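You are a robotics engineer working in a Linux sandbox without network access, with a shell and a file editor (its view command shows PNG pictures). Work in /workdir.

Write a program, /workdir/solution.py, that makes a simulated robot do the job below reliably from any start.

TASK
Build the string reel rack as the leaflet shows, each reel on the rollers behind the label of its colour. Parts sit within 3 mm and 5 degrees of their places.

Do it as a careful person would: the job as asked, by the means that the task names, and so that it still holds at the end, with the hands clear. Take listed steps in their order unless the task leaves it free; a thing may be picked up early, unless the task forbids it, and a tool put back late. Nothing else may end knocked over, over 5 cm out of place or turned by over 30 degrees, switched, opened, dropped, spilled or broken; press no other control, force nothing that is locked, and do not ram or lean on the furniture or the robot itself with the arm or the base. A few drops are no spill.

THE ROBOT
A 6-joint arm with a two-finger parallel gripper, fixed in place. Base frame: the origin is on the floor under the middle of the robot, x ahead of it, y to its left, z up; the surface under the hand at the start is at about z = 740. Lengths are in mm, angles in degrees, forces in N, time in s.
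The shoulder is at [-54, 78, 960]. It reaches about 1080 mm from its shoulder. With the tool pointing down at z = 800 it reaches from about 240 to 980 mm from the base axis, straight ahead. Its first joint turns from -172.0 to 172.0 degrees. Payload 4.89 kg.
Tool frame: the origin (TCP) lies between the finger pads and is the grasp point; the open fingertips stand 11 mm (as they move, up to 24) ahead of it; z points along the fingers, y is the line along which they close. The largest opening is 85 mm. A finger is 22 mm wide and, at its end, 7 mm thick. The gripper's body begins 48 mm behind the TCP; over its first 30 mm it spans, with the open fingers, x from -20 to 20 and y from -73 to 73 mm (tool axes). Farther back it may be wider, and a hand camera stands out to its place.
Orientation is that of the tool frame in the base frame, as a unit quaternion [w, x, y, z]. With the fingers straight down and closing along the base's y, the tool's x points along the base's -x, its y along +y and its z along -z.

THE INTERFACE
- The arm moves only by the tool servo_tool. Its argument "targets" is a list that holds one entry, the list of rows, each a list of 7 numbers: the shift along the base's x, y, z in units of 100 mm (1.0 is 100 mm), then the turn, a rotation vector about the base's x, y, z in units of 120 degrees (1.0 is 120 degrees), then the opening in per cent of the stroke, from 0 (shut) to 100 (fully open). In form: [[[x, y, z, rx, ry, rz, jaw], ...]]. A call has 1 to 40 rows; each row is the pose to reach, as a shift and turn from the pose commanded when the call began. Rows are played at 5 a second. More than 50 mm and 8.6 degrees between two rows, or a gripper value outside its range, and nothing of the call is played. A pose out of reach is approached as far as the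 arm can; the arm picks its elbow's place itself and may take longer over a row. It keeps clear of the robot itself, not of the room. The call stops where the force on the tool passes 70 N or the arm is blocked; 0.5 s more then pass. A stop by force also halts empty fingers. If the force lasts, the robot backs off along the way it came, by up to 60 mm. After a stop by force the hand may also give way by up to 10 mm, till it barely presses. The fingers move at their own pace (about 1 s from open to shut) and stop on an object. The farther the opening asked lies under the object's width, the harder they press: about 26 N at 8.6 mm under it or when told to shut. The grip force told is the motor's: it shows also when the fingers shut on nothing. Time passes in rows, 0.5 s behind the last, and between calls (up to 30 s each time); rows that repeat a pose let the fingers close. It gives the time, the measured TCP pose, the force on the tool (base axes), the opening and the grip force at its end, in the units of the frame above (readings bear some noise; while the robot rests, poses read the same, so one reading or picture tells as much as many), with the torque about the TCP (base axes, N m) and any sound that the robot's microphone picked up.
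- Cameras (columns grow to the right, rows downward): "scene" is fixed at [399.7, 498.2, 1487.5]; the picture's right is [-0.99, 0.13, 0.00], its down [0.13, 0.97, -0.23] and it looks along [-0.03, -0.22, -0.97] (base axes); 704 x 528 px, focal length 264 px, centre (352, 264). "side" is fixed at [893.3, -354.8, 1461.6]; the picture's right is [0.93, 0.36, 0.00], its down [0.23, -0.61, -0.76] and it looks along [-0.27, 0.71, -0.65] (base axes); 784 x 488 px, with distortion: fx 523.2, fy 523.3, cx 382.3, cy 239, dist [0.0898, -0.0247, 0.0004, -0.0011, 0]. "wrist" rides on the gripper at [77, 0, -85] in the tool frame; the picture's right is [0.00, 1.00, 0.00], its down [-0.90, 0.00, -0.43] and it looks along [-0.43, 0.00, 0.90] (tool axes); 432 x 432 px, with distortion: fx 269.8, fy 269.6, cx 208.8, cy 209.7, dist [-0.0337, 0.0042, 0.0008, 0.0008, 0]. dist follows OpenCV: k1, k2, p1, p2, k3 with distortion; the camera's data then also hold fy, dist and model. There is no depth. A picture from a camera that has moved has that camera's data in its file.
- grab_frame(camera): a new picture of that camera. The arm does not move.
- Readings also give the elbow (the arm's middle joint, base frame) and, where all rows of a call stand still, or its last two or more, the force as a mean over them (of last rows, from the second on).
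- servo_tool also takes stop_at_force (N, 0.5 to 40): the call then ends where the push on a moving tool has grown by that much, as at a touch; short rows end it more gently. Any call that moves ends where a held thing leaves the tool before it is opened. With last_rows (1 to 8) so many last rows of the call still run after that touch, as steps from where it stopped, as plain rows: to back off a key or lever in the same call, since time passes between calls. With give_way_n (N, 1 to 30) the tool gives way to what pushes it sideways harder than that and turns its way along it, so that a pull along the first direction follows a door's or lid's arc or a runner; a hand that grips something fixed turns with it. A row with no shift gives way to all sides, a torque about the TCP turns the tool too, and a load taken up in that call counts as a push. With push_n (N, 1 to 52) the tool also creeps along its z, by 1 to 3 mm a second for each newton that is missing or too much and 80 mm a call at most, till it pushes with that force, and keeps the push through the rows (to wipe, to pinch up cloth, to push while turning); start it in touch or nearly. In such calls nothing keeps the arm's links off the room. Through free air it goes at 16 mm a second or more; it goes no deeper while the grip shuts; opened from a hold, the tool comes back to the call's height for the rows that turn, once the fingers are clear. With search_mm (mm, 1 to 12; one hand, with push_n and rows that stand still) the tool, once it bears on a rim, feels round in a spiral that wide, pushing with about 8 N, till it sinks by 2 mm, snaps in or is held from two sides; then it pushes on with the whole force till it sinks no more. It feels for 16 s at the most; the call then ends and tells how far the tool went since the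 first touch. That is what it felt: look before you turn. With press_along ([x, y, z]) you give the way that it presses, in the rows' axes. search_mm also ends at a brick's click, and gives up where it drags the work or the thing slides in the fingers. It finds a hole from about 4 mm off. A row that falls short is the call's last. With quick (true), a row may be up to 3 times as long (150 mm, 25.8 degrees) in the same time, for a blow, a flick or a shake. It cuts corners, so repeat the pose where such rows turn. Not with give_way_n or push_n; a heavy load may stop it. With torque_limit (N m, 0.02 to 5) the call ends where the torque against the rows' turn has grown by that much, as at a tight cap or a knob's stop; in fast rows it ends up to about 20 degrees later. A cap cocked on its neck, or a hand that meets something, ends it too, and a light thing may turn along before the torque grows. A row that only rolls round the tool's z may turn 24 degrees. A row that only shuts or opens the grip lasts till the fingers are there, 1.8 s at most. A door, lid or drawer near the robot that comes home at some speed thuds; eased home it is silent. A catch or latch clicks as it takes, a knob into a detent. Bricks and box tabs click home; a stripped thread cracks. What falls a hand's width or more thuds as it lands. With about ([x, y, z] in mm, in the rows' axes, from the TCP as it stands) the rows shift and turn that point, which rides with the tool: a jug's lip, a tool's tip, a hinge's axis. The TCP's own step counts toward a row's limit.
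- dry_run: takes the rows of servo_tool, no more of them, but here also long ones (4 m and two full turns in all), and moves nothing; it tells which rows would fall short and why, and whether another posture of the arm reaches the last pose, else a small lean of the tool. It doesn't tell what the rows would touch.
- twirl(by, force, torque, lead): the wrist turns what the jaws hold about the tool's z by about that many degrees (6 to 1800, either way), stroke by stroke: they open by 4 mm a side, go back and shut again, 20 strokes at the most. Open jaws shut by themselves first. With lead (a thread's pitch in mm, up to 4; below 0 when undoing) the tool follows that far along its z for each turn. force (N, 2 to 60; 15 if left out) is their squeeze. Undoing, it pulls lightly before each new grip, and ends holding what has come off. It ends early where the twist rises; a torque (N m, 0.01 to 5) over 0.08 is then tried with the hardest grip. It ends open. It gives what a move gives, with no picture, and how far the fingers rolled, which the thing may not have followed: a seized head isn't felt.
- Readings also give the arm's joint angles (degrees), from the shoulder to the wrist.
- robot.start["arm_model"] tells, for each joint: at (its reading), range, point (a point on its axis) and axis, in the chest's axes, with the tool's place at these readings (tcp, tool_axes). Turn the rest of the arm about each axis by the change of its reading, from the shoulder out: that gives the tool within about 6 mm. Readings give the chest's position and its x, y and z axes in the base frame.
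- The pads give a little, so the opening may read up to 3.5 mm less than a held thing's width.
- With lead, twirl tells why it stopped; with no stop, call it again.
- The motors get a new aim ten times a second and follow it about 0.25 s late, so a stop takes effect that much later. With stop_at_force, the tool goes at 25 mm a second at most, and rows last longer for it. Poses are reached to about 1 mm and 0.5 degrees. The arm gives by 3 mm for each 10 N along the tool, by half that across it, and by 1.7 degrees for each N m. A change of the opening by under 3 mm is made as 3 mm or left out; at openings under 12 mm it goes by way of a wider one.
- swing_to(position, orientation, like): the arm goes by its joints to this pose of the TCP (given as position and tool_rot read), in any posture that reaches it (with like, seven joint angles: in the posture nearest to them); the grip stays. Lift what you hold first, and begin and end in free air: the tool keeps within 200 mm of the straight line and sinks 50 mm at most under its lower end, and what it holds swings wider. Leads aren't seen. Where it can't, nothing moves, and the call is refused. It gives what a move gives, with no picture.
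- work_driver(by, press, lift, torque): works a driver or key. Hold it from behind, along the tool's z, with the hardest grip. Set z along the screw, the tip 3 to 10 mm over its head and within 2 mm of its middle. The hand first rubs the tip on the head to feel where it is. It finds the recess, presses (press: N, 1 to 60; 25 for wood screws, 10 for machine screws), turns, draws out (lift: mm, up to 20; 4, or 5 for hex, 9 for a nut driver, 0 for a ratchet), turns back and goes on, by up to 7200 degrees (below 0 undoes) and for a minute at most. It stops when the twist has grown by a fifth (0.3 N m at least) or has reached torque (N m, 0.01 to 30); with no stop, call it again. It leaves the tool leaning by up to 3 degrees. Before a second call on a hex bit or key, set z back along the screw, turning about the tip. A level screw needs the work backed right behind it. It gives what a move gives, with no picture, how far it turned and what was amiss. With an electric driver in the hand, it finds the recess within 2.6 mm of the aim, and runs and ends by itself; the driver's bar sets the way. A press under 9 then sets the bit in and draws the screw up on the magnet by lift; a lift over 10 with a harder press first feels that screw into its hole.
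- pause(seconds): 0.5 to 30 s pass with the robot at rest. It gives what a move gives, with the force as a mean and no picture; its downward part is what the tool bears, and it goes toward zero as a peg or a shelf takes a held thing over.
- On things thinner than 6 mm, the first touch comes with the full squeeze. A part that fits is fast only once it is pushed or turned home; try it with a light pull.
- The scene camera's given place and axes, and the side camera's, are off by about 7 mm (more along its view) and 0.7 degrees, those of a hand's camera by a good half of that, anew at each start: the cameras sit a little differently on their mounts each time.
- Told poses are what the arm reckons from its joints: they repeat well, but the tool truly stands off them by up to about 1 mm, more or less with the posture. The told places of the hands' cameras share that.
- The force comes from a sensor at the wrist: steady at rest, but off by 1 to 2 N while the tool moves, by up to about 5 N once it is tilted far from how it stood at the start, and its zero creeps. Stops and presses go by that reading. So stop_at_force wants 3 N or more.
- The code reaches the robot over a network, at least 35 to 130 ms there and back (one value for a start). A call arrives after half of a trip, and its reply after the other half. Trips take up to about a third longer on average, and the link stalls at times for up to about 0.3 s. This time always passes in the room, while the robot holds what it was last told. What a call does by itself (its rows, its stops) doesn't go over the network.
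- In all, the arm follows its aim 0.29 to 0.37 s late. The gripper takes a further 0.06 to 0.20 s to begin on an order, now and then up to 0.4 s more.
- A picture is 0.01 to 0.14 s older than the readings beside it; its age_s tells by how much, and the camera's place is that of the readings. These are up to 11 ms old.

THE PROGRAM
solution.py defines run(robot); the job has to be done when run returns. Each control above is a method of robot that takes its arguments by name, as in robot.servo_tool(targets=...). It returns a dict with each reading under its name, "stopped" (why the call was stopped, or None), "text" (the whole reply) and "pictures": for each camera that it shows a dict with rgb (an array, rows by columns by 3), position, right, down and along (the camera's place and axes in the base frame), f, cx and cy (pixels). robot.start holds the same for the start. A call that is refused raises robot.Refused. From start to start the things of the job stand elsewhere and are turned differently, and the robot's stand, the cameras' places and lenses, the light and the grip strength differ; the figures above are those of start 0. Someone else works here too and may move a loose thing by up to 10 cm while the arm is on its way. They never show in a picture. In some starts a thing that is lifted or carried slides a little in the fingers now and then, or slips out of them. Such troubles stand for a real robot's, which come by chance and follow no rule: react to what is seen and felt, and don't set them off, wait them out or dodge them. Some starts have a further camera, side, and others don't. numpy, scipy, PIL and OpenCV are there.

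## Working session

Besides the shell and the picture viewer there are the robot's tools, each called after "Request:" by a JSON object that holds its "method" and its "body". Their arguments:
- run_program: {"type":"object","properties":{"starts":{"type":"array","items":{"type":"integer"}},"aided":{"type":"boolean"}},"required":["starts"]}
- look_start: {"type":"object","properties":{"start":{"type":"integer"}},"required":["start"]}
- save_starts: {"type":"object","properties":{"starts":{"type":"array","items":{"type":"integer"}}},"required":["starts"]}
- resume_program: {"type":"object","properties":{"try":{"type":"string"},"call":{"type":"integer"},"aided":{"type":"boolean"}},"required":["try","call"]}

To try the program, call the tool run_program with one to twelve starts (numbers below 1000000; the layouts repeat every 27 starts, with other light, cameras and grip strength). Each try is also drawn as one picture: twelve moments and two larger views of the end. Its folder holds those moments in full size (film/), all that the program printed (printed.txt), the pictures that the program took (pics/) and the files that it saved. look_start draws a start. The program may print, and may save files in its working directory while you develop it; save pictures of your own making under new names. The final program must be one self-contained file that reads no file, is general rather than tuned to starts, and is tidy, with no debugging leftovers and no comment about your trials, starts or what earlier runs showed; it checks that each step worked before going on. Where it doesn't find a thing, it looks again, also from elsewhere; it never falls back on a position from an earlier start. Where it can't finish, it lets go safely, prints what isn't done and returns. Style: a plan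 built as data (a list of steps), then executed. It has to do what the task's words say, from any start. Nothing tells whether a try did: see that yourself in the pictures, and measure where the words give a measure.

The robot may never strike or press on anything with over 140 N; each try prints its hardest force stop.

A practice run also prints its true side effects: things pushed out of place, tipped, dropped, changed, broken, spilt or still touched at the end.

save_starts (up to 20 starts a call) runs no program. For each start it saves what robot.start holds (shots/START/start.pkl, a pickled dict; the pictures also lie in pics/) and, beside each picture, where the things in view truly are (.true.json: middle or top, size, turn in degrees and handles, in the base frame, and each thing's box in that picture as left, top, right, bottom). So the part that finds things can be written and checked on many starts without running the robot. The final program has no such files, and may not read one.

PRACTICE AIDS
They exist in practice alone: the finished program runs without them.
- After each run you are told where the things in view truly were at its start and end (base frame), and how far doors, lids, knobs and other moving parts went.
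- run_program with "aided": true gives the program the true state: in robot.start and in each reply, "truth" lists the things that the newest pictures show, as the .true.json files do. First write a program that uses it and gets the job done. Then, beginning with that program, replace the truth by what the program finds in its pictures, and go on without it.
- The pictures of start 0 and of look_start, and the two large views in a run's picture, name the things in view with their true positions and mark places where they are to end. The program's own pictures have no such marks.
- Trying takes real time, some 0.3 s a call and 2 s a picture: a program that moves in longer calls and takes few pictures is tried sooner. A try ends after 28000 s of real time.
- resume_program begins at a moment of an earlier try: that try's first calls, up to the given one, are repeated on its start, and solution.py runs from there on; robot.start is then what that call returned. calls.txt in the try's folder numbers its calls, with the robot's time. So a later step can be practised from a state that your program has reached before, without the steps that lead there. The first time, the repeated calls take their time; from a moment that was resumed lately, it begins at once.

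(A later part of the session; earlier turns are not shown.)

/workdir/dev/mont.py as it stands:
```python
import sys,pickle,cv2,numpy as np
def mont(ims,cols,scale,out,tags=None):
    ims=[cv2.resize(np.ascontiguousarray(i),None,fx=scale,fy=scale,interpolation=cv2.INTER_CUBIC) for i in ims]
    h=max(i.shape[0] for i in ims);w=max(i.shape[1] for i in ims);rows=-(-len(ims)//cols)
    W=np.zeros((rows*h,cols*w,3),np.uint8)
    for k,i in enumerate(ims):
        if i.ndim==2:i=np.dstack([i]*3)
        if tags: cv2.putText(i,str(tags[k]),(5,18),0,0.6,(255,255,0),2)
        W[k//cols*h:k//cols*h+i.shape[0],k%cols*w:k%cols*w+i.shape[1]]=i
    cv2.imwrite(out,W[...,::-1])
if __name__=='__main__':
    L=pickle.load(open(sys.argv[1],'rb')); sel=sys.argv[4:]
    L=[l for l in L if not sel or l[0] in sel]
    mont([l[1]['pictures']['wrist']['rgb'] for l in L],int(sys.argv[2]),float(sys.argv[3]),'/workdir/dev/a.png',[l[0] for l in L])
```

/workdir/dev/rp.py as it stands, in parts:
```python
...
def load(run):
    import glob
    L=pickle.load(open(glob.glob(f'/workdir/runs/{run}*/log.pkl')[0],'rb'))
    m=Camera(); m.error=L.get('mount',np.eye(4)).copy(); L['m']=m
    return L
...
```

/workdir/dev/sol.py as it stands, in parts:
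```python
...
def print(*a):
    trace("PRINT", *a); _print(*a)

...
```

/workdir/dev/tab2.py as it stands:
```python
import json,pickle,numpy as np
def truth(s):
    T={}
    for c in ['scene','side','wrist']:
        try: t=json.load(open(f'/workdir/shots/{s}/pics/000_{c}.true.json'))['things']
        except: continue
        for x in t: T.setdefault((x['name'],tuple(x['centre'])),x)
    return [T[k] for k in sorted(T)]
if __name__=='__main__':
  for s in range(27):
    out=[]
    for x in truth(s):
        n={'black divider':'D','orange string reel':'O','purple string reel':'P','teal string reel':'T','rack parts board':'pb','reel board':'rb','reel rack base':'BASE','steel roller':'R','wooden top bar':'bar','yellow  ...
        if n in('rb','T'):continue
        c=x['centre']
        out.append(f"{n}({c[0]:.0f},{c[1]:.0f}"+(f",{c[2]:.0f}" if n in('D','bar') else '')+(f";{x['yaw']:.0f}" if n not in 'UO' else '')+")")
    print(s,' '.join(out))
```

View /workdir/dev/a.png

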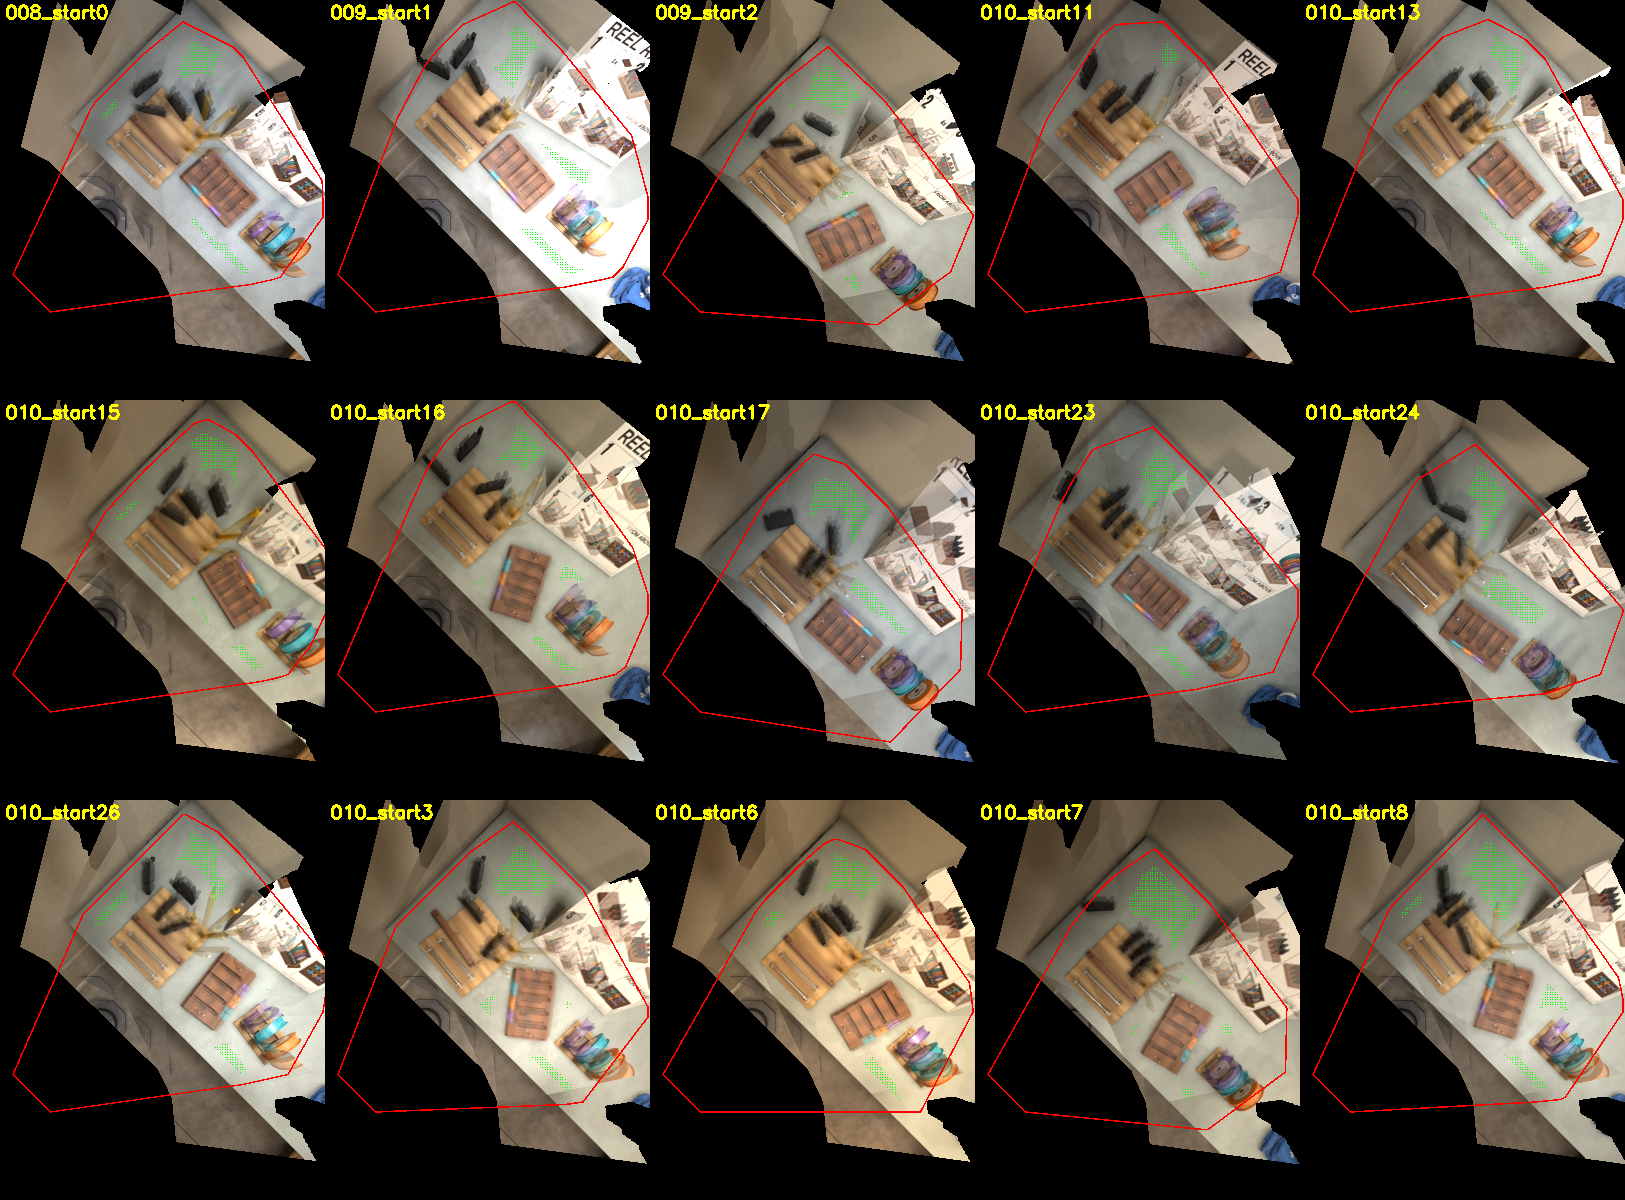

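```bash
cd /workdir/dev; cat > t.py <<'EOF'
from tab2 import *
import pickle
for n in ('orange string reel','black divider','reel rack base','steel roller','yellow upright'):
    P=np.array([x['centre'] for s in range(27) for x in truth(s) if x['name']==n]); b=np.degrees(np.arctan2(P[:,1],P[:,0])); r=np.hypot(P[:,0],P[:,1])
    print(n,b.min().round(),b.max().round(),r.min().round(),r.max().round())
for s in range(27):
    for x in truth(s):
        if x.get('tilt',0)>1 and 'leaflet' not in x['name'] and 'shirt' not in x['name']: print(s,x['name'],x['tilt'],x['centre'])
m=pickle.load(open('../shots/0/start.pkl','rb'))['arm_model']; print({k:np.round(v,2).tolist() for k,v in m.items()})
EOF
python3 t.py; grep -h TEXT ../runs/010*/trace.txt | sed 's/^\[[0-9]*\] //; s/[-0-9.]\+/N/g' | sort | uniq -c | sort -rn | cut -c1-330 | head -20
```

```text
orange string reel -4.0 10.0 779.0 990.0
black divider 39.0 77.0 619.0 965.0
reel rack base 15.0 35.0 536.0 805.0
steel roller 43.0 66.0 411.0 666.0
yellow upright 34.0 51.0 590.0 862.0
0 orange string reel 90 [916.0, 82.0, 808.0]
0 purple string reel 90 [820.0, 184.0, 808.0]
0 steel roller 90 [339.0, 453.0, 758.0]
0 steel roller 90 [378.0, 491.0, 758.0]
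0 teal string reel 90 [867.0, 132.0, 808.0]
1 orange string reel 90 [846.0, 153.0, 808.0]
1 purple string reel 90 [750.0, 255.0, 808.0]
1 steel roller 90 [269.0, 523.0, 758.0]
1 steel roller 90 [308.0, 562.0, 758.0]
1 teal string reel 90 [796.0, 202.0, 808.0]
2 orange string reel 90 [846.0, -59.0, 808.0]
2 purple string reel 90 [750.0, 43.0, 808.0]
2 steel roller 90 [269.0, 311.0, 758.0]
2 steel roller 90 [308.0, 350.0, 758.0]
2 teal string reel 90 [796.0, -10.0, 808.0]
3 orange string reel 90 [881.0, 47.0, 808.0]
3 purple string reel 90 [785.0, 149.0, 808.0]
3 steel roller 90 [281.0, 426.0, 758.0]
3 steel roller 90 [323.0, 462.0, 758.0]
3 teal string reel 90 [832.0, 96.0, 808.0]
4 orange string reel 90 [881.0, -24.0, 808.0]
4 purple string reel 90 [785.0, 78.0, 808.0]
4 steel roller 90 [304.0, 347.0, 758.0]
4 steel roller 90 [343.0, 385.0, 758.0]
4 teal string reel 90 [832.0, 25.0, 808.0]
5 orange string reel 90 [881.0, 118.0, 808.0]
5 purple string reel 90 [785.0, 219.0, 808.0]
5 steel roller 90 [304.0, 485.0, 758.0]
5 steel roller 90 [342.0, 525.0, 758.0]
5 teal string reel 90 [832.0, 167.0, 808.0]
6 orange string reel 90 [905.0, 16.0, 808.0]
6 purple string reel 90 [816.0, 125.0, 808.0]
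6 steel roller 90 [355.0, 373.0, 758.0]
6 steel roller 90 [394.0, 411.0, 758.0]
6 teal string reel 90 [859.0, 69.0, 808.0]
7 orange string reel 90 [846.0, -59.0, 808.0]
7 purple string reel 90 [750.0, 43.0, 808.0]
7 steel roller 90 [269.0, 311.0, 758.0]
7 steel roller 90 [308.0, 350.0, 758.0]
7 teal string reel 90 [796.0, -10.0, 808.0]
8 orange string reel 90 [881.0, 47.0, 808.0]
8 purple string reel 90 [785.0, 149.0, 808.0]
8 steel roller 90 [302.0, 435.0, 758.0]
8 steel roller 90 [343.0, 471.0, 758.0]
8 teal string reel 90 [832.0, 96.0, 808.0]
9 orange string reel 90 [846.0, 82.0, 808.0]
9 purple string reel 90 [750.0, 184.0, 808.0]
9 steel roller 90 [252.0, 454.0, 758.0]
9 steel roller 90 [292.0, 492.0, 758.0]
9 teal string reel 90 [796.0, 132.0, 808.0]
10 orange string reel 90 [952.0, 117.0, 808.0]
10 purple string reel 90 [856.0, 219.0, 808.0]
10 steel roller 90 [345.0, 503.0, 758.0]
10 steel roller 90 [385.0, 541.0, 758.0]
10 teal string reel 90 [902.0, 167.0, 808.0]
11 orange string reel 90 [772.0, 131.0, 808.0]
11 purple string reel 90 [704.0, 254.0, 808.0]
11 steel roller 90 [233.0, 488.0, 758.0]
11 steel roller 90 [272.0, 527.0, 758.0]
11 teal string reel 90 [736.0, 192.0, 808.0]
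11 wooden top bar 23 [293.0, 550.0, 759.0]
12 orange string reel 90 [881.0, 47.0, 808.0]
12 purple string reel 90 [785.0, 149.0, 808.0]
12 steel roller 90 [304.0, 417.0, 758.0]
12 steel roller 90 [343.0, 456.0, 758.0]
12 teal string reel 90 [832.0, 96.0, 808.0]
13 orange string reel 90 [881.0, 118.0, 808.0]
13 purple string reel 90 [785.0, 219.0, 808.0]
13 steel roller 90 [280.0, 501.0, 758.0]
13 steel roller 90 [322.0, 536.0, 758.0]
13 teal string reel 90 [832.0, 167.0, 808.0]
14 orange string reel 90 [952.0, 47.0, 808.0]
14 purple string reel 90 [856.0, 149.0, 808.0]
14 steel roller 90 [375.0, 417.0, 758.0]
14 steel roller 90 [414.0, 456.0, 758.0]
14 teal string reel 90 [902.0, 96.0, 808.0]
15 orange string reel 90 [987.0, 82.0, 808.0]
15 purple string reel 90 [891.0, 184.0, 808.0]
15 steel roller 90 [410.0, 453.0, 758.0]
15 steel roller 90 [449.0, 492.0, 758.0]
15 teal string reel 90 [938.0, 132.0, 808.0]
16 orange string reel 90 [846.0, 153.0, 808.0]
16 purple string reel 90 [750.0, 255.0, 808.0]
16 steel roller 90 [289.0, 537.0, 758.0]
16 steel roller 90 [328.0, 576.0, 758.0]
16 teal string reel 90 [796.0, 202.0, 808.0]
17 black divider 94 [315.0, 615.0, 752.0]
17 orange string reel 90 [846.0, -59.0, 808.0]
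17 purple string reel 90 [750.0, 42.0, 808.0]
17 steel roller 90 [269.0, 311.0, 758.0]
17 steel roller 90 [308.0, 350.0, 758.0]
17 teal string reel 90 [796.0, -10.0, 808.0]
18 orange string reel 90 [952.0, -24.0, 808.0]
18 purple string reel 90 [856.0, 78.0, 808.0]
18 steel roller 90 [375.0, 347.0, 758.0]
18 steel roller 90 [414.0, 385.0, 758.0]
18 teal string reel 90 [902.0, 25.0, 808.0]
19 orange string reel 90 [846.0, 82.0, 808.0]
19 purple string reel 90 [750.0, 184.0, 808.0]
19 steel roller 90 [269.0, 453.0, 758.0]
19 steel roller 90 [308.0, 491.0, 758.0]
19 teal string reel 90 [796.0, 132.0, 808.0]
20 orange string reel 90 [916.0, 82.0, 808.0]
20 purple string reel 90 [820.0, 184.0, 808.0]
20 steel roller 90 [354.0, 442.0, 758.0]
20 steel roller 90 [389.0, 484.0, 758.0]
20 teal string reel 90 [867.0, 132.0, 808.0]
21 orange string reel 90 [916.0, 82.0, 808.0]
21 purple string reel 90 [820.0, 184.0, 808.0]
21 steel roller 90 [339.0, 453.0, 758.0]
21 steel roller 90 [378.0, 491.0, 758.0]
21 teal string reel 90 [867.0, 132.0, 808.0]
22 orange string reel 90 [881.0, -24.0, 808.0]
22 purple string reel 90 [785.0, 78.0, 808.0]
22 steel roller 90 [315.0, 340.0, 758.0]
22 steel roller 90 [351.0, 381.0, 758.0]
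22 teal string reel 90 [832.0, 26.0, 808.0]
23 orange string reel 90 [775.0, 82.0, 808.0]
23 purple string reel 90 [679.0, 184.0, 808.0]
23 steel roller 90 [204.0, 456.0, 758.0]
23 steel roller 90 [242.0, 496.0, 758.0]
23 teal string reel 90 [725.0, 132.0, 808.0]
24 orange string reel 90 [810.0, -24.0, 808.0]
24 purple string reel 90 [714.0, 78.0, 808.0]
24 steel roller 90 [239.0, 342.0, 758.0]
24 steel roller 90 [277.0, 381.0, 758.0]
24 teal string reel 90 [761.0, 25.0, 808.0]
25 orange string reel 90 [916.0, 11.0, 808.0]
25 purple string reel 90 [820.0, 113.0, 808.0]
25 steel roller 90 [339.0, 382.0, 758.0]
25 steel roller 90 [378.0, 421.0, 758.0]
25 teal string reel 90 [867.0, 61.0, 808.0]
26 orange string reel 90 [883.0, 104.0, 808.0]
26 purple string reel 90 [802.0, 218.0, 808.0]
26 steel roller 90 [350.0, 453.0, 758.0]
26 steel roller 90 [389.0, 492.0, 758.0]
26 teal string reel 90 [841.0, 160.0, 808.0]
    132 TEXT ["stopped in row N: the force on the tool changed by as much as was asked; the commanded pose now lies on the row's line, as far along as the tool got"]
      5 TEXT ['the tool went since the first touch: [N, N, N]', 'stopped in row N: it sank and bears again, or is held from two sides; the commanded pose is now the measured one']
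      4 TEXT ['the tool went since the first touch: [N, N, N]']
      3 TEXT ['stopped in row N: the held thing left the tool; the commanded pose is now the measured one']
      2 TEXT ['heard: thud', 'stopped in row N: the held thing left the tool; the commanded pose is now the measured one']
      1 TEXT ['heard: thud']Traceback (most recent call last):
  File "/workdir/dev/t.py", line 9, in <module>
    m=pickle.load(open('../shots/0/start.pkl','rb'))['arm_model']; print({k:np.round(v,2).tolist() for k,v in m.items()})
                                                                            ~~~~~~~~^^^^^
    return _wrapfunc(a, 'round', decimals=decimals, out=out)
    return _wrapit(obj, method, *args, **kwds)
    result = getattr(arr, method)(*args, **kwds)
numpy._core._exceptions._UFuncOutputCastingError: Cannot cast ufunc 'multiply' output from dtype('float64') to dtype('bool') with casting rule 'same_kind'
```

```bash
cd /workdir/dev; python3 -c "
import pickle,numpy as np
m=pickle.load(open('../shots/0/start.pkl','rb'))['arm_model']
P=np.array(m['point']); A=np.array(m['axis']); s=A[1]; f=np.cross(s,[0,0,1]); B=np.array([f,s,[0,0,1]])
print(((P-P[0])@B.T).round()); print((A@B.T).round(2)); print(m['range'], ((np.array(m['tcp'])-P[0])@B.T).round())
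"; grep -v "true\|choice" ../runs/010_start15/trace.txt | grep -A32 "step top bar" | grep -v swell | cut -c1-200; grep "true yellow\|true wooden" ../runs/010_start15/trace.txt | tail -14 | cut -c1-160
```

```text
[[  0.   0.   0.]
 [  0. 138.   0.]
 [  0. 138.   0.]
 [ 13.   7. 425.]
 [383.   7. 296.]
 [383. 134. 296.]
 [484. 134. 196.]]
[[ 0.  0.  1.]
 [-0.  1.  0.]
 [ 0.  0.  0.]
 [-0.  1.  0.]
 [ 0. -1.  0.]
 [-1.  0. -0.]
 [ 0. -0. -1.]]
[[-170.0, 170.0], [-95.0, 112.0], [0.0, 0.0], [2.0, 164.0], [-66.0, 273.0], [-170.0, 170.0], [-175.0, 175.0]] [484. 134.  54.]
[198] == step top bar [  0.   0. 175.]
[200] view 45
[200] fit part 0.83 154 [-0.47 -1.22  1.1 ] [-0.12 -0.12  0.09]
[203] gripped 23.9 [-0.9  0.   1.1]
[204] lifted 23.9 [-1.   0.2 -0.5]
[206] view 46
[206] fit held [0.69 0.62 0.18 0.15] 75 [ 0.3  -0.29 -2.26] [ 0.    0.   -0.09] centre [-31.72  -0.24  13.86]
[206] fit rack 0.79 296 [-0.69 -0.04 -0.17] [0.   0.01 0.11]
[208] settle [[0.12, -0.26], [0.15, -0.23]]
[209] TEXT ["stopped in row 9: the force on the tool changed by as much as was asked; the commanded pose now lies on the row's line, as far along as the tool got"]
[209] inserted top bar True before [ -0.31  -0.08 -20.91] after [ -0.35   0.47 -10.41] [-0.9  0.1  1.9]
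[210] TEXT ['the tool went since the first touch: [-0.5, -1.7, 0.0]']
[210] searched None [ -1.46  -0.66 -10.31] [0.3 0.5 6.3]
[211] TEXT ["stopped in row 3: the force on the tool changed by as much as was asked; the commanded pose now lies on the row's line, as far along as the tool got"]
[211] inserted2 stopped in row 3: the force on the tool changed by as much as was asked; the commanded pose now lies on the row's line, as far along as the tool got [ -0.9   -0.2  -10.42] [-0.8  0.   
[215] view 47
[215] fit rack 0.63 639 [ 0.44  0.17 -0.06] [ 0.02  0.01 -0.1 ]
[184]    true yellow upright [659.0, 431.0, 1060.0] -118.0 0 in tool [ 0.2  0.  60.4] w 19.5
[186]    true yellow upright [660.0, 431.0, 899.0] -118.0 0 in tool [-0.4  0.9 60. ] w 19.5
[188]    true yellow upright [658.0, 432.0, 899.0] -118.0 0 in tool [-0.1 -0.1 60.2] w 19.5
[189]    true yellow upright [659.0, 431.0, 882.0] -118.0 0 in tool [-0.8  0.1 59.8] w 19.5
[194]    true yellow upright [659.0, 432.0, 855.0] -118.0 0 in tool [-0.8  0.7 59.8] w 19.5
[204]    true wooden top bar [490.0, 532.0, 803.0] -45.0 0 in tool [-31.6   0.4  17. ] w 23.9
[205]    true wooden top bar [720.0, 334.0, 973.0] -58.0 0 in tool [-30.6  -0.   17.5] w 23.9
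[207]    true wooden top bar [721.0, 332.0, 972.0] -58.0 0 in tool [-31.8   0.3  17.3] w 23.9
[208]    true wooden top bar [721.0, 333.0, 955.0] -58.0 0 in tool [-31.    0.5  16.8] w 23.9
[209]    true wooden top bar [721.0, 333.0, 947.0] -58.0 4 in tool [-30.9  -0.   14.4] w 23.9
[210]    true yellow upright [780.0, 232.0, 855.0] 28.0 2 in tool [-146.7   -0.8  106.2] w 23.9
[210]    true wooden top bar [720.0, 331.0, 947.0] -59.0 4 in tool [-31.   -0.3  14.1] w 23.9
[212]    true yellow upright [783.0, 235.0, 855.0] 28.0 0 in tool [-145.7    1.   106.2] w 31.9
[212]    true wooden top bar [722.0, 335.0, 946.0] -57.0 5 in tool [-28.6   3.2  15.2] w 31.9
```

```bash
cd /workdir/dev; cat > t.py <<'EOF'
from rp import *
for r,ids in (('010_start15',range(203,212)),('010_start8',range(-11,-4))):
    L=load(r)
    for i in ids:
        n,kw,x=L['calls'][i]; print(i,n,[k for k in kw if k!='targets'],x.get('position'),x.get('wrist_force'),x.get('ft_torque'))
print(list(x))
EOF
python3 t.py
```

```text
203 servo_tool [] [467.3, 554.1, 819.9] [-1.0, 0.2, -0.5] [-0.02, -0.13, -0.01]
204 servo_tool [] [703.7, 359.9, 990.5] [-1.0, 0.1, 0.2] [0.0, -0.14, 0.01]
205 grab_frame ['camera'] None None None
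206 servo_tool [] [703.8, 358.8, 989.3] [-0.9, 0.6, 0.4] [-0.06, -0.11, 0.0]
207 servo_tool [] [704.0, 359.0, 971.7] [-0.5, 0.0, 1.0] [-0.11, -0.15, 0.02]
208 servo_tool ['stop_at_force'] [704.5, 359.2, 961.2] [-0.9, 0.1, 1.9] [-0.11, -0.2, 0.01]
209 servo_tool ['push_n', 'search_mm', 'press_along'] [704.1, 357.6, 961.1] [0.3, 0.5, 6.3] [0.0, 0.05, 0.05]
210 servo_tool ['stop_at_force'] [704.2, 358.3, 961.2] [-0.8, 0.0, 1.3] [0.03, -0.11, -0.01]
211 servo_tool [] [704.0, 357.4, 961.2] [-0.7, -0.5, 0.0] [0.09, -0.1, -0.01]
-11 servo_tool [] [407.3, 483.9, 779.7] [0.6, 0.6, 2.0] [-0.04, 0.09, 0.01]
-10 servo_tool [] [407.7, 484.5, 819.5] [0.2, 0.2, 0.4] [-0.05, 0.02, 0.0]
-9 servo_tool [] [612.9, 262.8, 989.7] [0.6, 0.8, 1.3] [-0.14, 0.11, 0.03]
-8 grab_frame ['camera'] None None None
-7 servo_tool [] [612.7, 264.0, 992.1] [0.5, 0.4, 0.2] [-0.08, 0.08, 0.01]
-6 servo_tool [] [612.8, 263.4, 974.9] [0.6, 0.6, 0.5] [-0.1, 0.09, 0.04]
-5 servo_tool ['stop_at_force'] [613.0, 263.3, 953.6] [-0.5, 0.5, 10.0] [-0.15, 0.14, 0.02]
['stopped', 'text', 'time_s', 'position', 'tool_rot', 'wrist_force', 'ft_torque', 'grip_width', 'grasp_force', 'joint angles', 'elbow', "joints allow a turn about the tool's z of", 'chest position', 'chest axes', 'truth']
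```

```bash
cd /workdir/runs; for k in roller divider upright "teal reel"; do echo $k; cat 009*/trace.txt 010*/trace.txt | awk -v k="$k" '/== step/{on=index($0,k)} on&&/lifted/{f=$NF} on&&/fit held/{ if(f!="") printf "%s %s %s %s | ", f, $(NF-2),$(NF-1),$NF; f=""}' | cut -c1-600; echo; done; cat 009*/trace.txt 010*/trace.txt | awk '/== step/{k=$4} /fit held/{gsub(/[\[\]]/," "); m=$4; for(i=5;i<8;i++) if($i>m) m=$i; print k, int(m*10)/10}' | sort | uniq -c | tr -s ' ' | tr '\n' ';'
```

```text
roller
-2.1] [-3.54 0.71 17.14] | -2.3] [-3.93 0.39 17.26] | -1.7] [-3.1 -0.01 17.64] | -1.4] [-3.07 -0.01 16.45] | -1.6] [-2.94 -0.12 16.79] | -2.6] [-2.47 0.2 16.61] | -2.7] [-2.42 0.18 16.39] | -1.5] [-2.26 -0.54 16.34] | ] [-3.06 -0.58 16.53] | -1.5] [-3.04 0.29 18.72] | -1.4] -0.4 17.3 ] | -2.3] [-2.75 0.8 16.48] | -2.3] [-2.83 0.82 16.51] | -2.2] [-2.62 -0.36 18.78] | -2.4] [-3.03 0.18 16.53] | -1.9] [-3.26 -0.17 16.76] | -1.1] [-2.49 0. 19.53] | -2.3] [-2.13 -0.54 16.71] | -1.9] [-2.49 -0.65 16.46] | -1.7] [-2.86 0.67 17.54] | -1.8] 0.76 16.8 ] | -1.5] [-2.6 -0.76 17.21] | -1.9] -0.9 17.9 ] | 

divider
-0.7] 0.08 -0.03 25.73] | ] 0.1 0.16 25.63] | -0.4] 2.11 0.19 25.73] | -1.7] [15.93 0.19 25.89] | -0.9] [-0.44 -0.07 25.84] | -1.4] [-0.5 0.08 26.13] | ] [-0.74 -0.07 26.48] | ] [-0.83 -0.02 25.55] | -1.2] [-0.28 -0.09 27.32] | -1.3] [-0.39 -0.38 26.23] | -0.8] [-0.2 -0.18 25.69] | -1.1] [-0.51 -0.33 26.74] | -2.1] [-0.19 0.76 26.15] | -2.2] [-0.23 0.68 26.46] | -2.3] 0.77 0.82 25.92] | -2.4] [-0.79 0.91 33.11] | -1.1] 0.6 -0.01 26.05] | ] 0.95 -0.15 25.12] | -0.6] 0.9 -0.17 25.09] | -0.8] [-7.35 -0.17 25.41] | -1.2] [-0.8 -0.01 31.69] | ] [-0.9 0.14 29.52] | -0.7] [-1.19 0.02 25.21] | ] 1.69 

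upright
-0.6] [-1.65 0.48 61.74] | ] 0.39 0.14 62.29] | -0.4] [-1.29 -0.27 62.51] | ] 0.85 0.06 65.92] | -0.7] [-0.46 0.07 61.46] | -1.1] [-0.82 -0.65 62.47] | ] [-1.72 0.14 67.04] | -1.9] [-1.92 0.52 66.36] | -0.7] [-0.84 0.47 61.34] | -0.9] [-1.25 -0.53 60.52] | -0.2] [-0.01 0.68 60.77] | -0.8] 0. 60.7 ] | -1.2] [-0.91 -0.23 61.07] | -1.1] [-0.73 0.64 61.59] | -1.1] [-1.04 0.14 62.05] | ] [-0.56 -0.27 61.11] | -0.4] [-0.39 0.17 61.81] | -0.4] [-0.27 0.51 62.45] | -1.4] 0.92 -1.01 72.15] | -1.4] [-0.7 0.16 61.33] | -0.6] [-0.72 -0.03 60.88] | -0.2] [-1.43 0.13 61.35] | -1.1] [-1.56 -0.74 62.08] | -1.

teal reel
-1.8] 0.25 0.03 54.27] | -1.5] [-1.04 -0.08 54.66] | -1.6] 0.65 -0.09 53.97] | -2.9] 0.77 56.1 ] | -1.9] 6.72 -0.4 54.05] | -1.5] [-0. 0.24 54.97] | -2.4] [-0.1 0.3 54.77] | -2.1] 0.06 -0.26 54.88] | -1.5] [-0.74 0.46 54.92] | -2.2] 0.13 -0.7 54.74] | -1.1] 0.43 0.08 54.78] | -1.8] [-0.62 -0.54 54.57] | -1.8] 0.44 0.24 53.94] | -1.3] 0.09 -0.25 54.76] | 

 2 divider 0.5; 20 divider 0.6; 17 divider 0.7; 13 divider 0.8; 3 divider 0.9; 3 orange 0.7; 6 orange 0.8; 17 orange 0.9; 2 orange 1; 2 purple 0.7; 10 purple 0.8; 16 purple 0.9; 1 roller 0.6; 4 roller 0.7; 16 roller 0.8; 6 roller 0.9; 2 teal 0.7; 7 teal 0.8; 5 teal 0.9; 2 top 0.6; 7 top 0.7; 3 top 0.8; 6 upright 0.6; 17 upright 0.7; 30 upright 0.8; 3 upright 0.9;
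```

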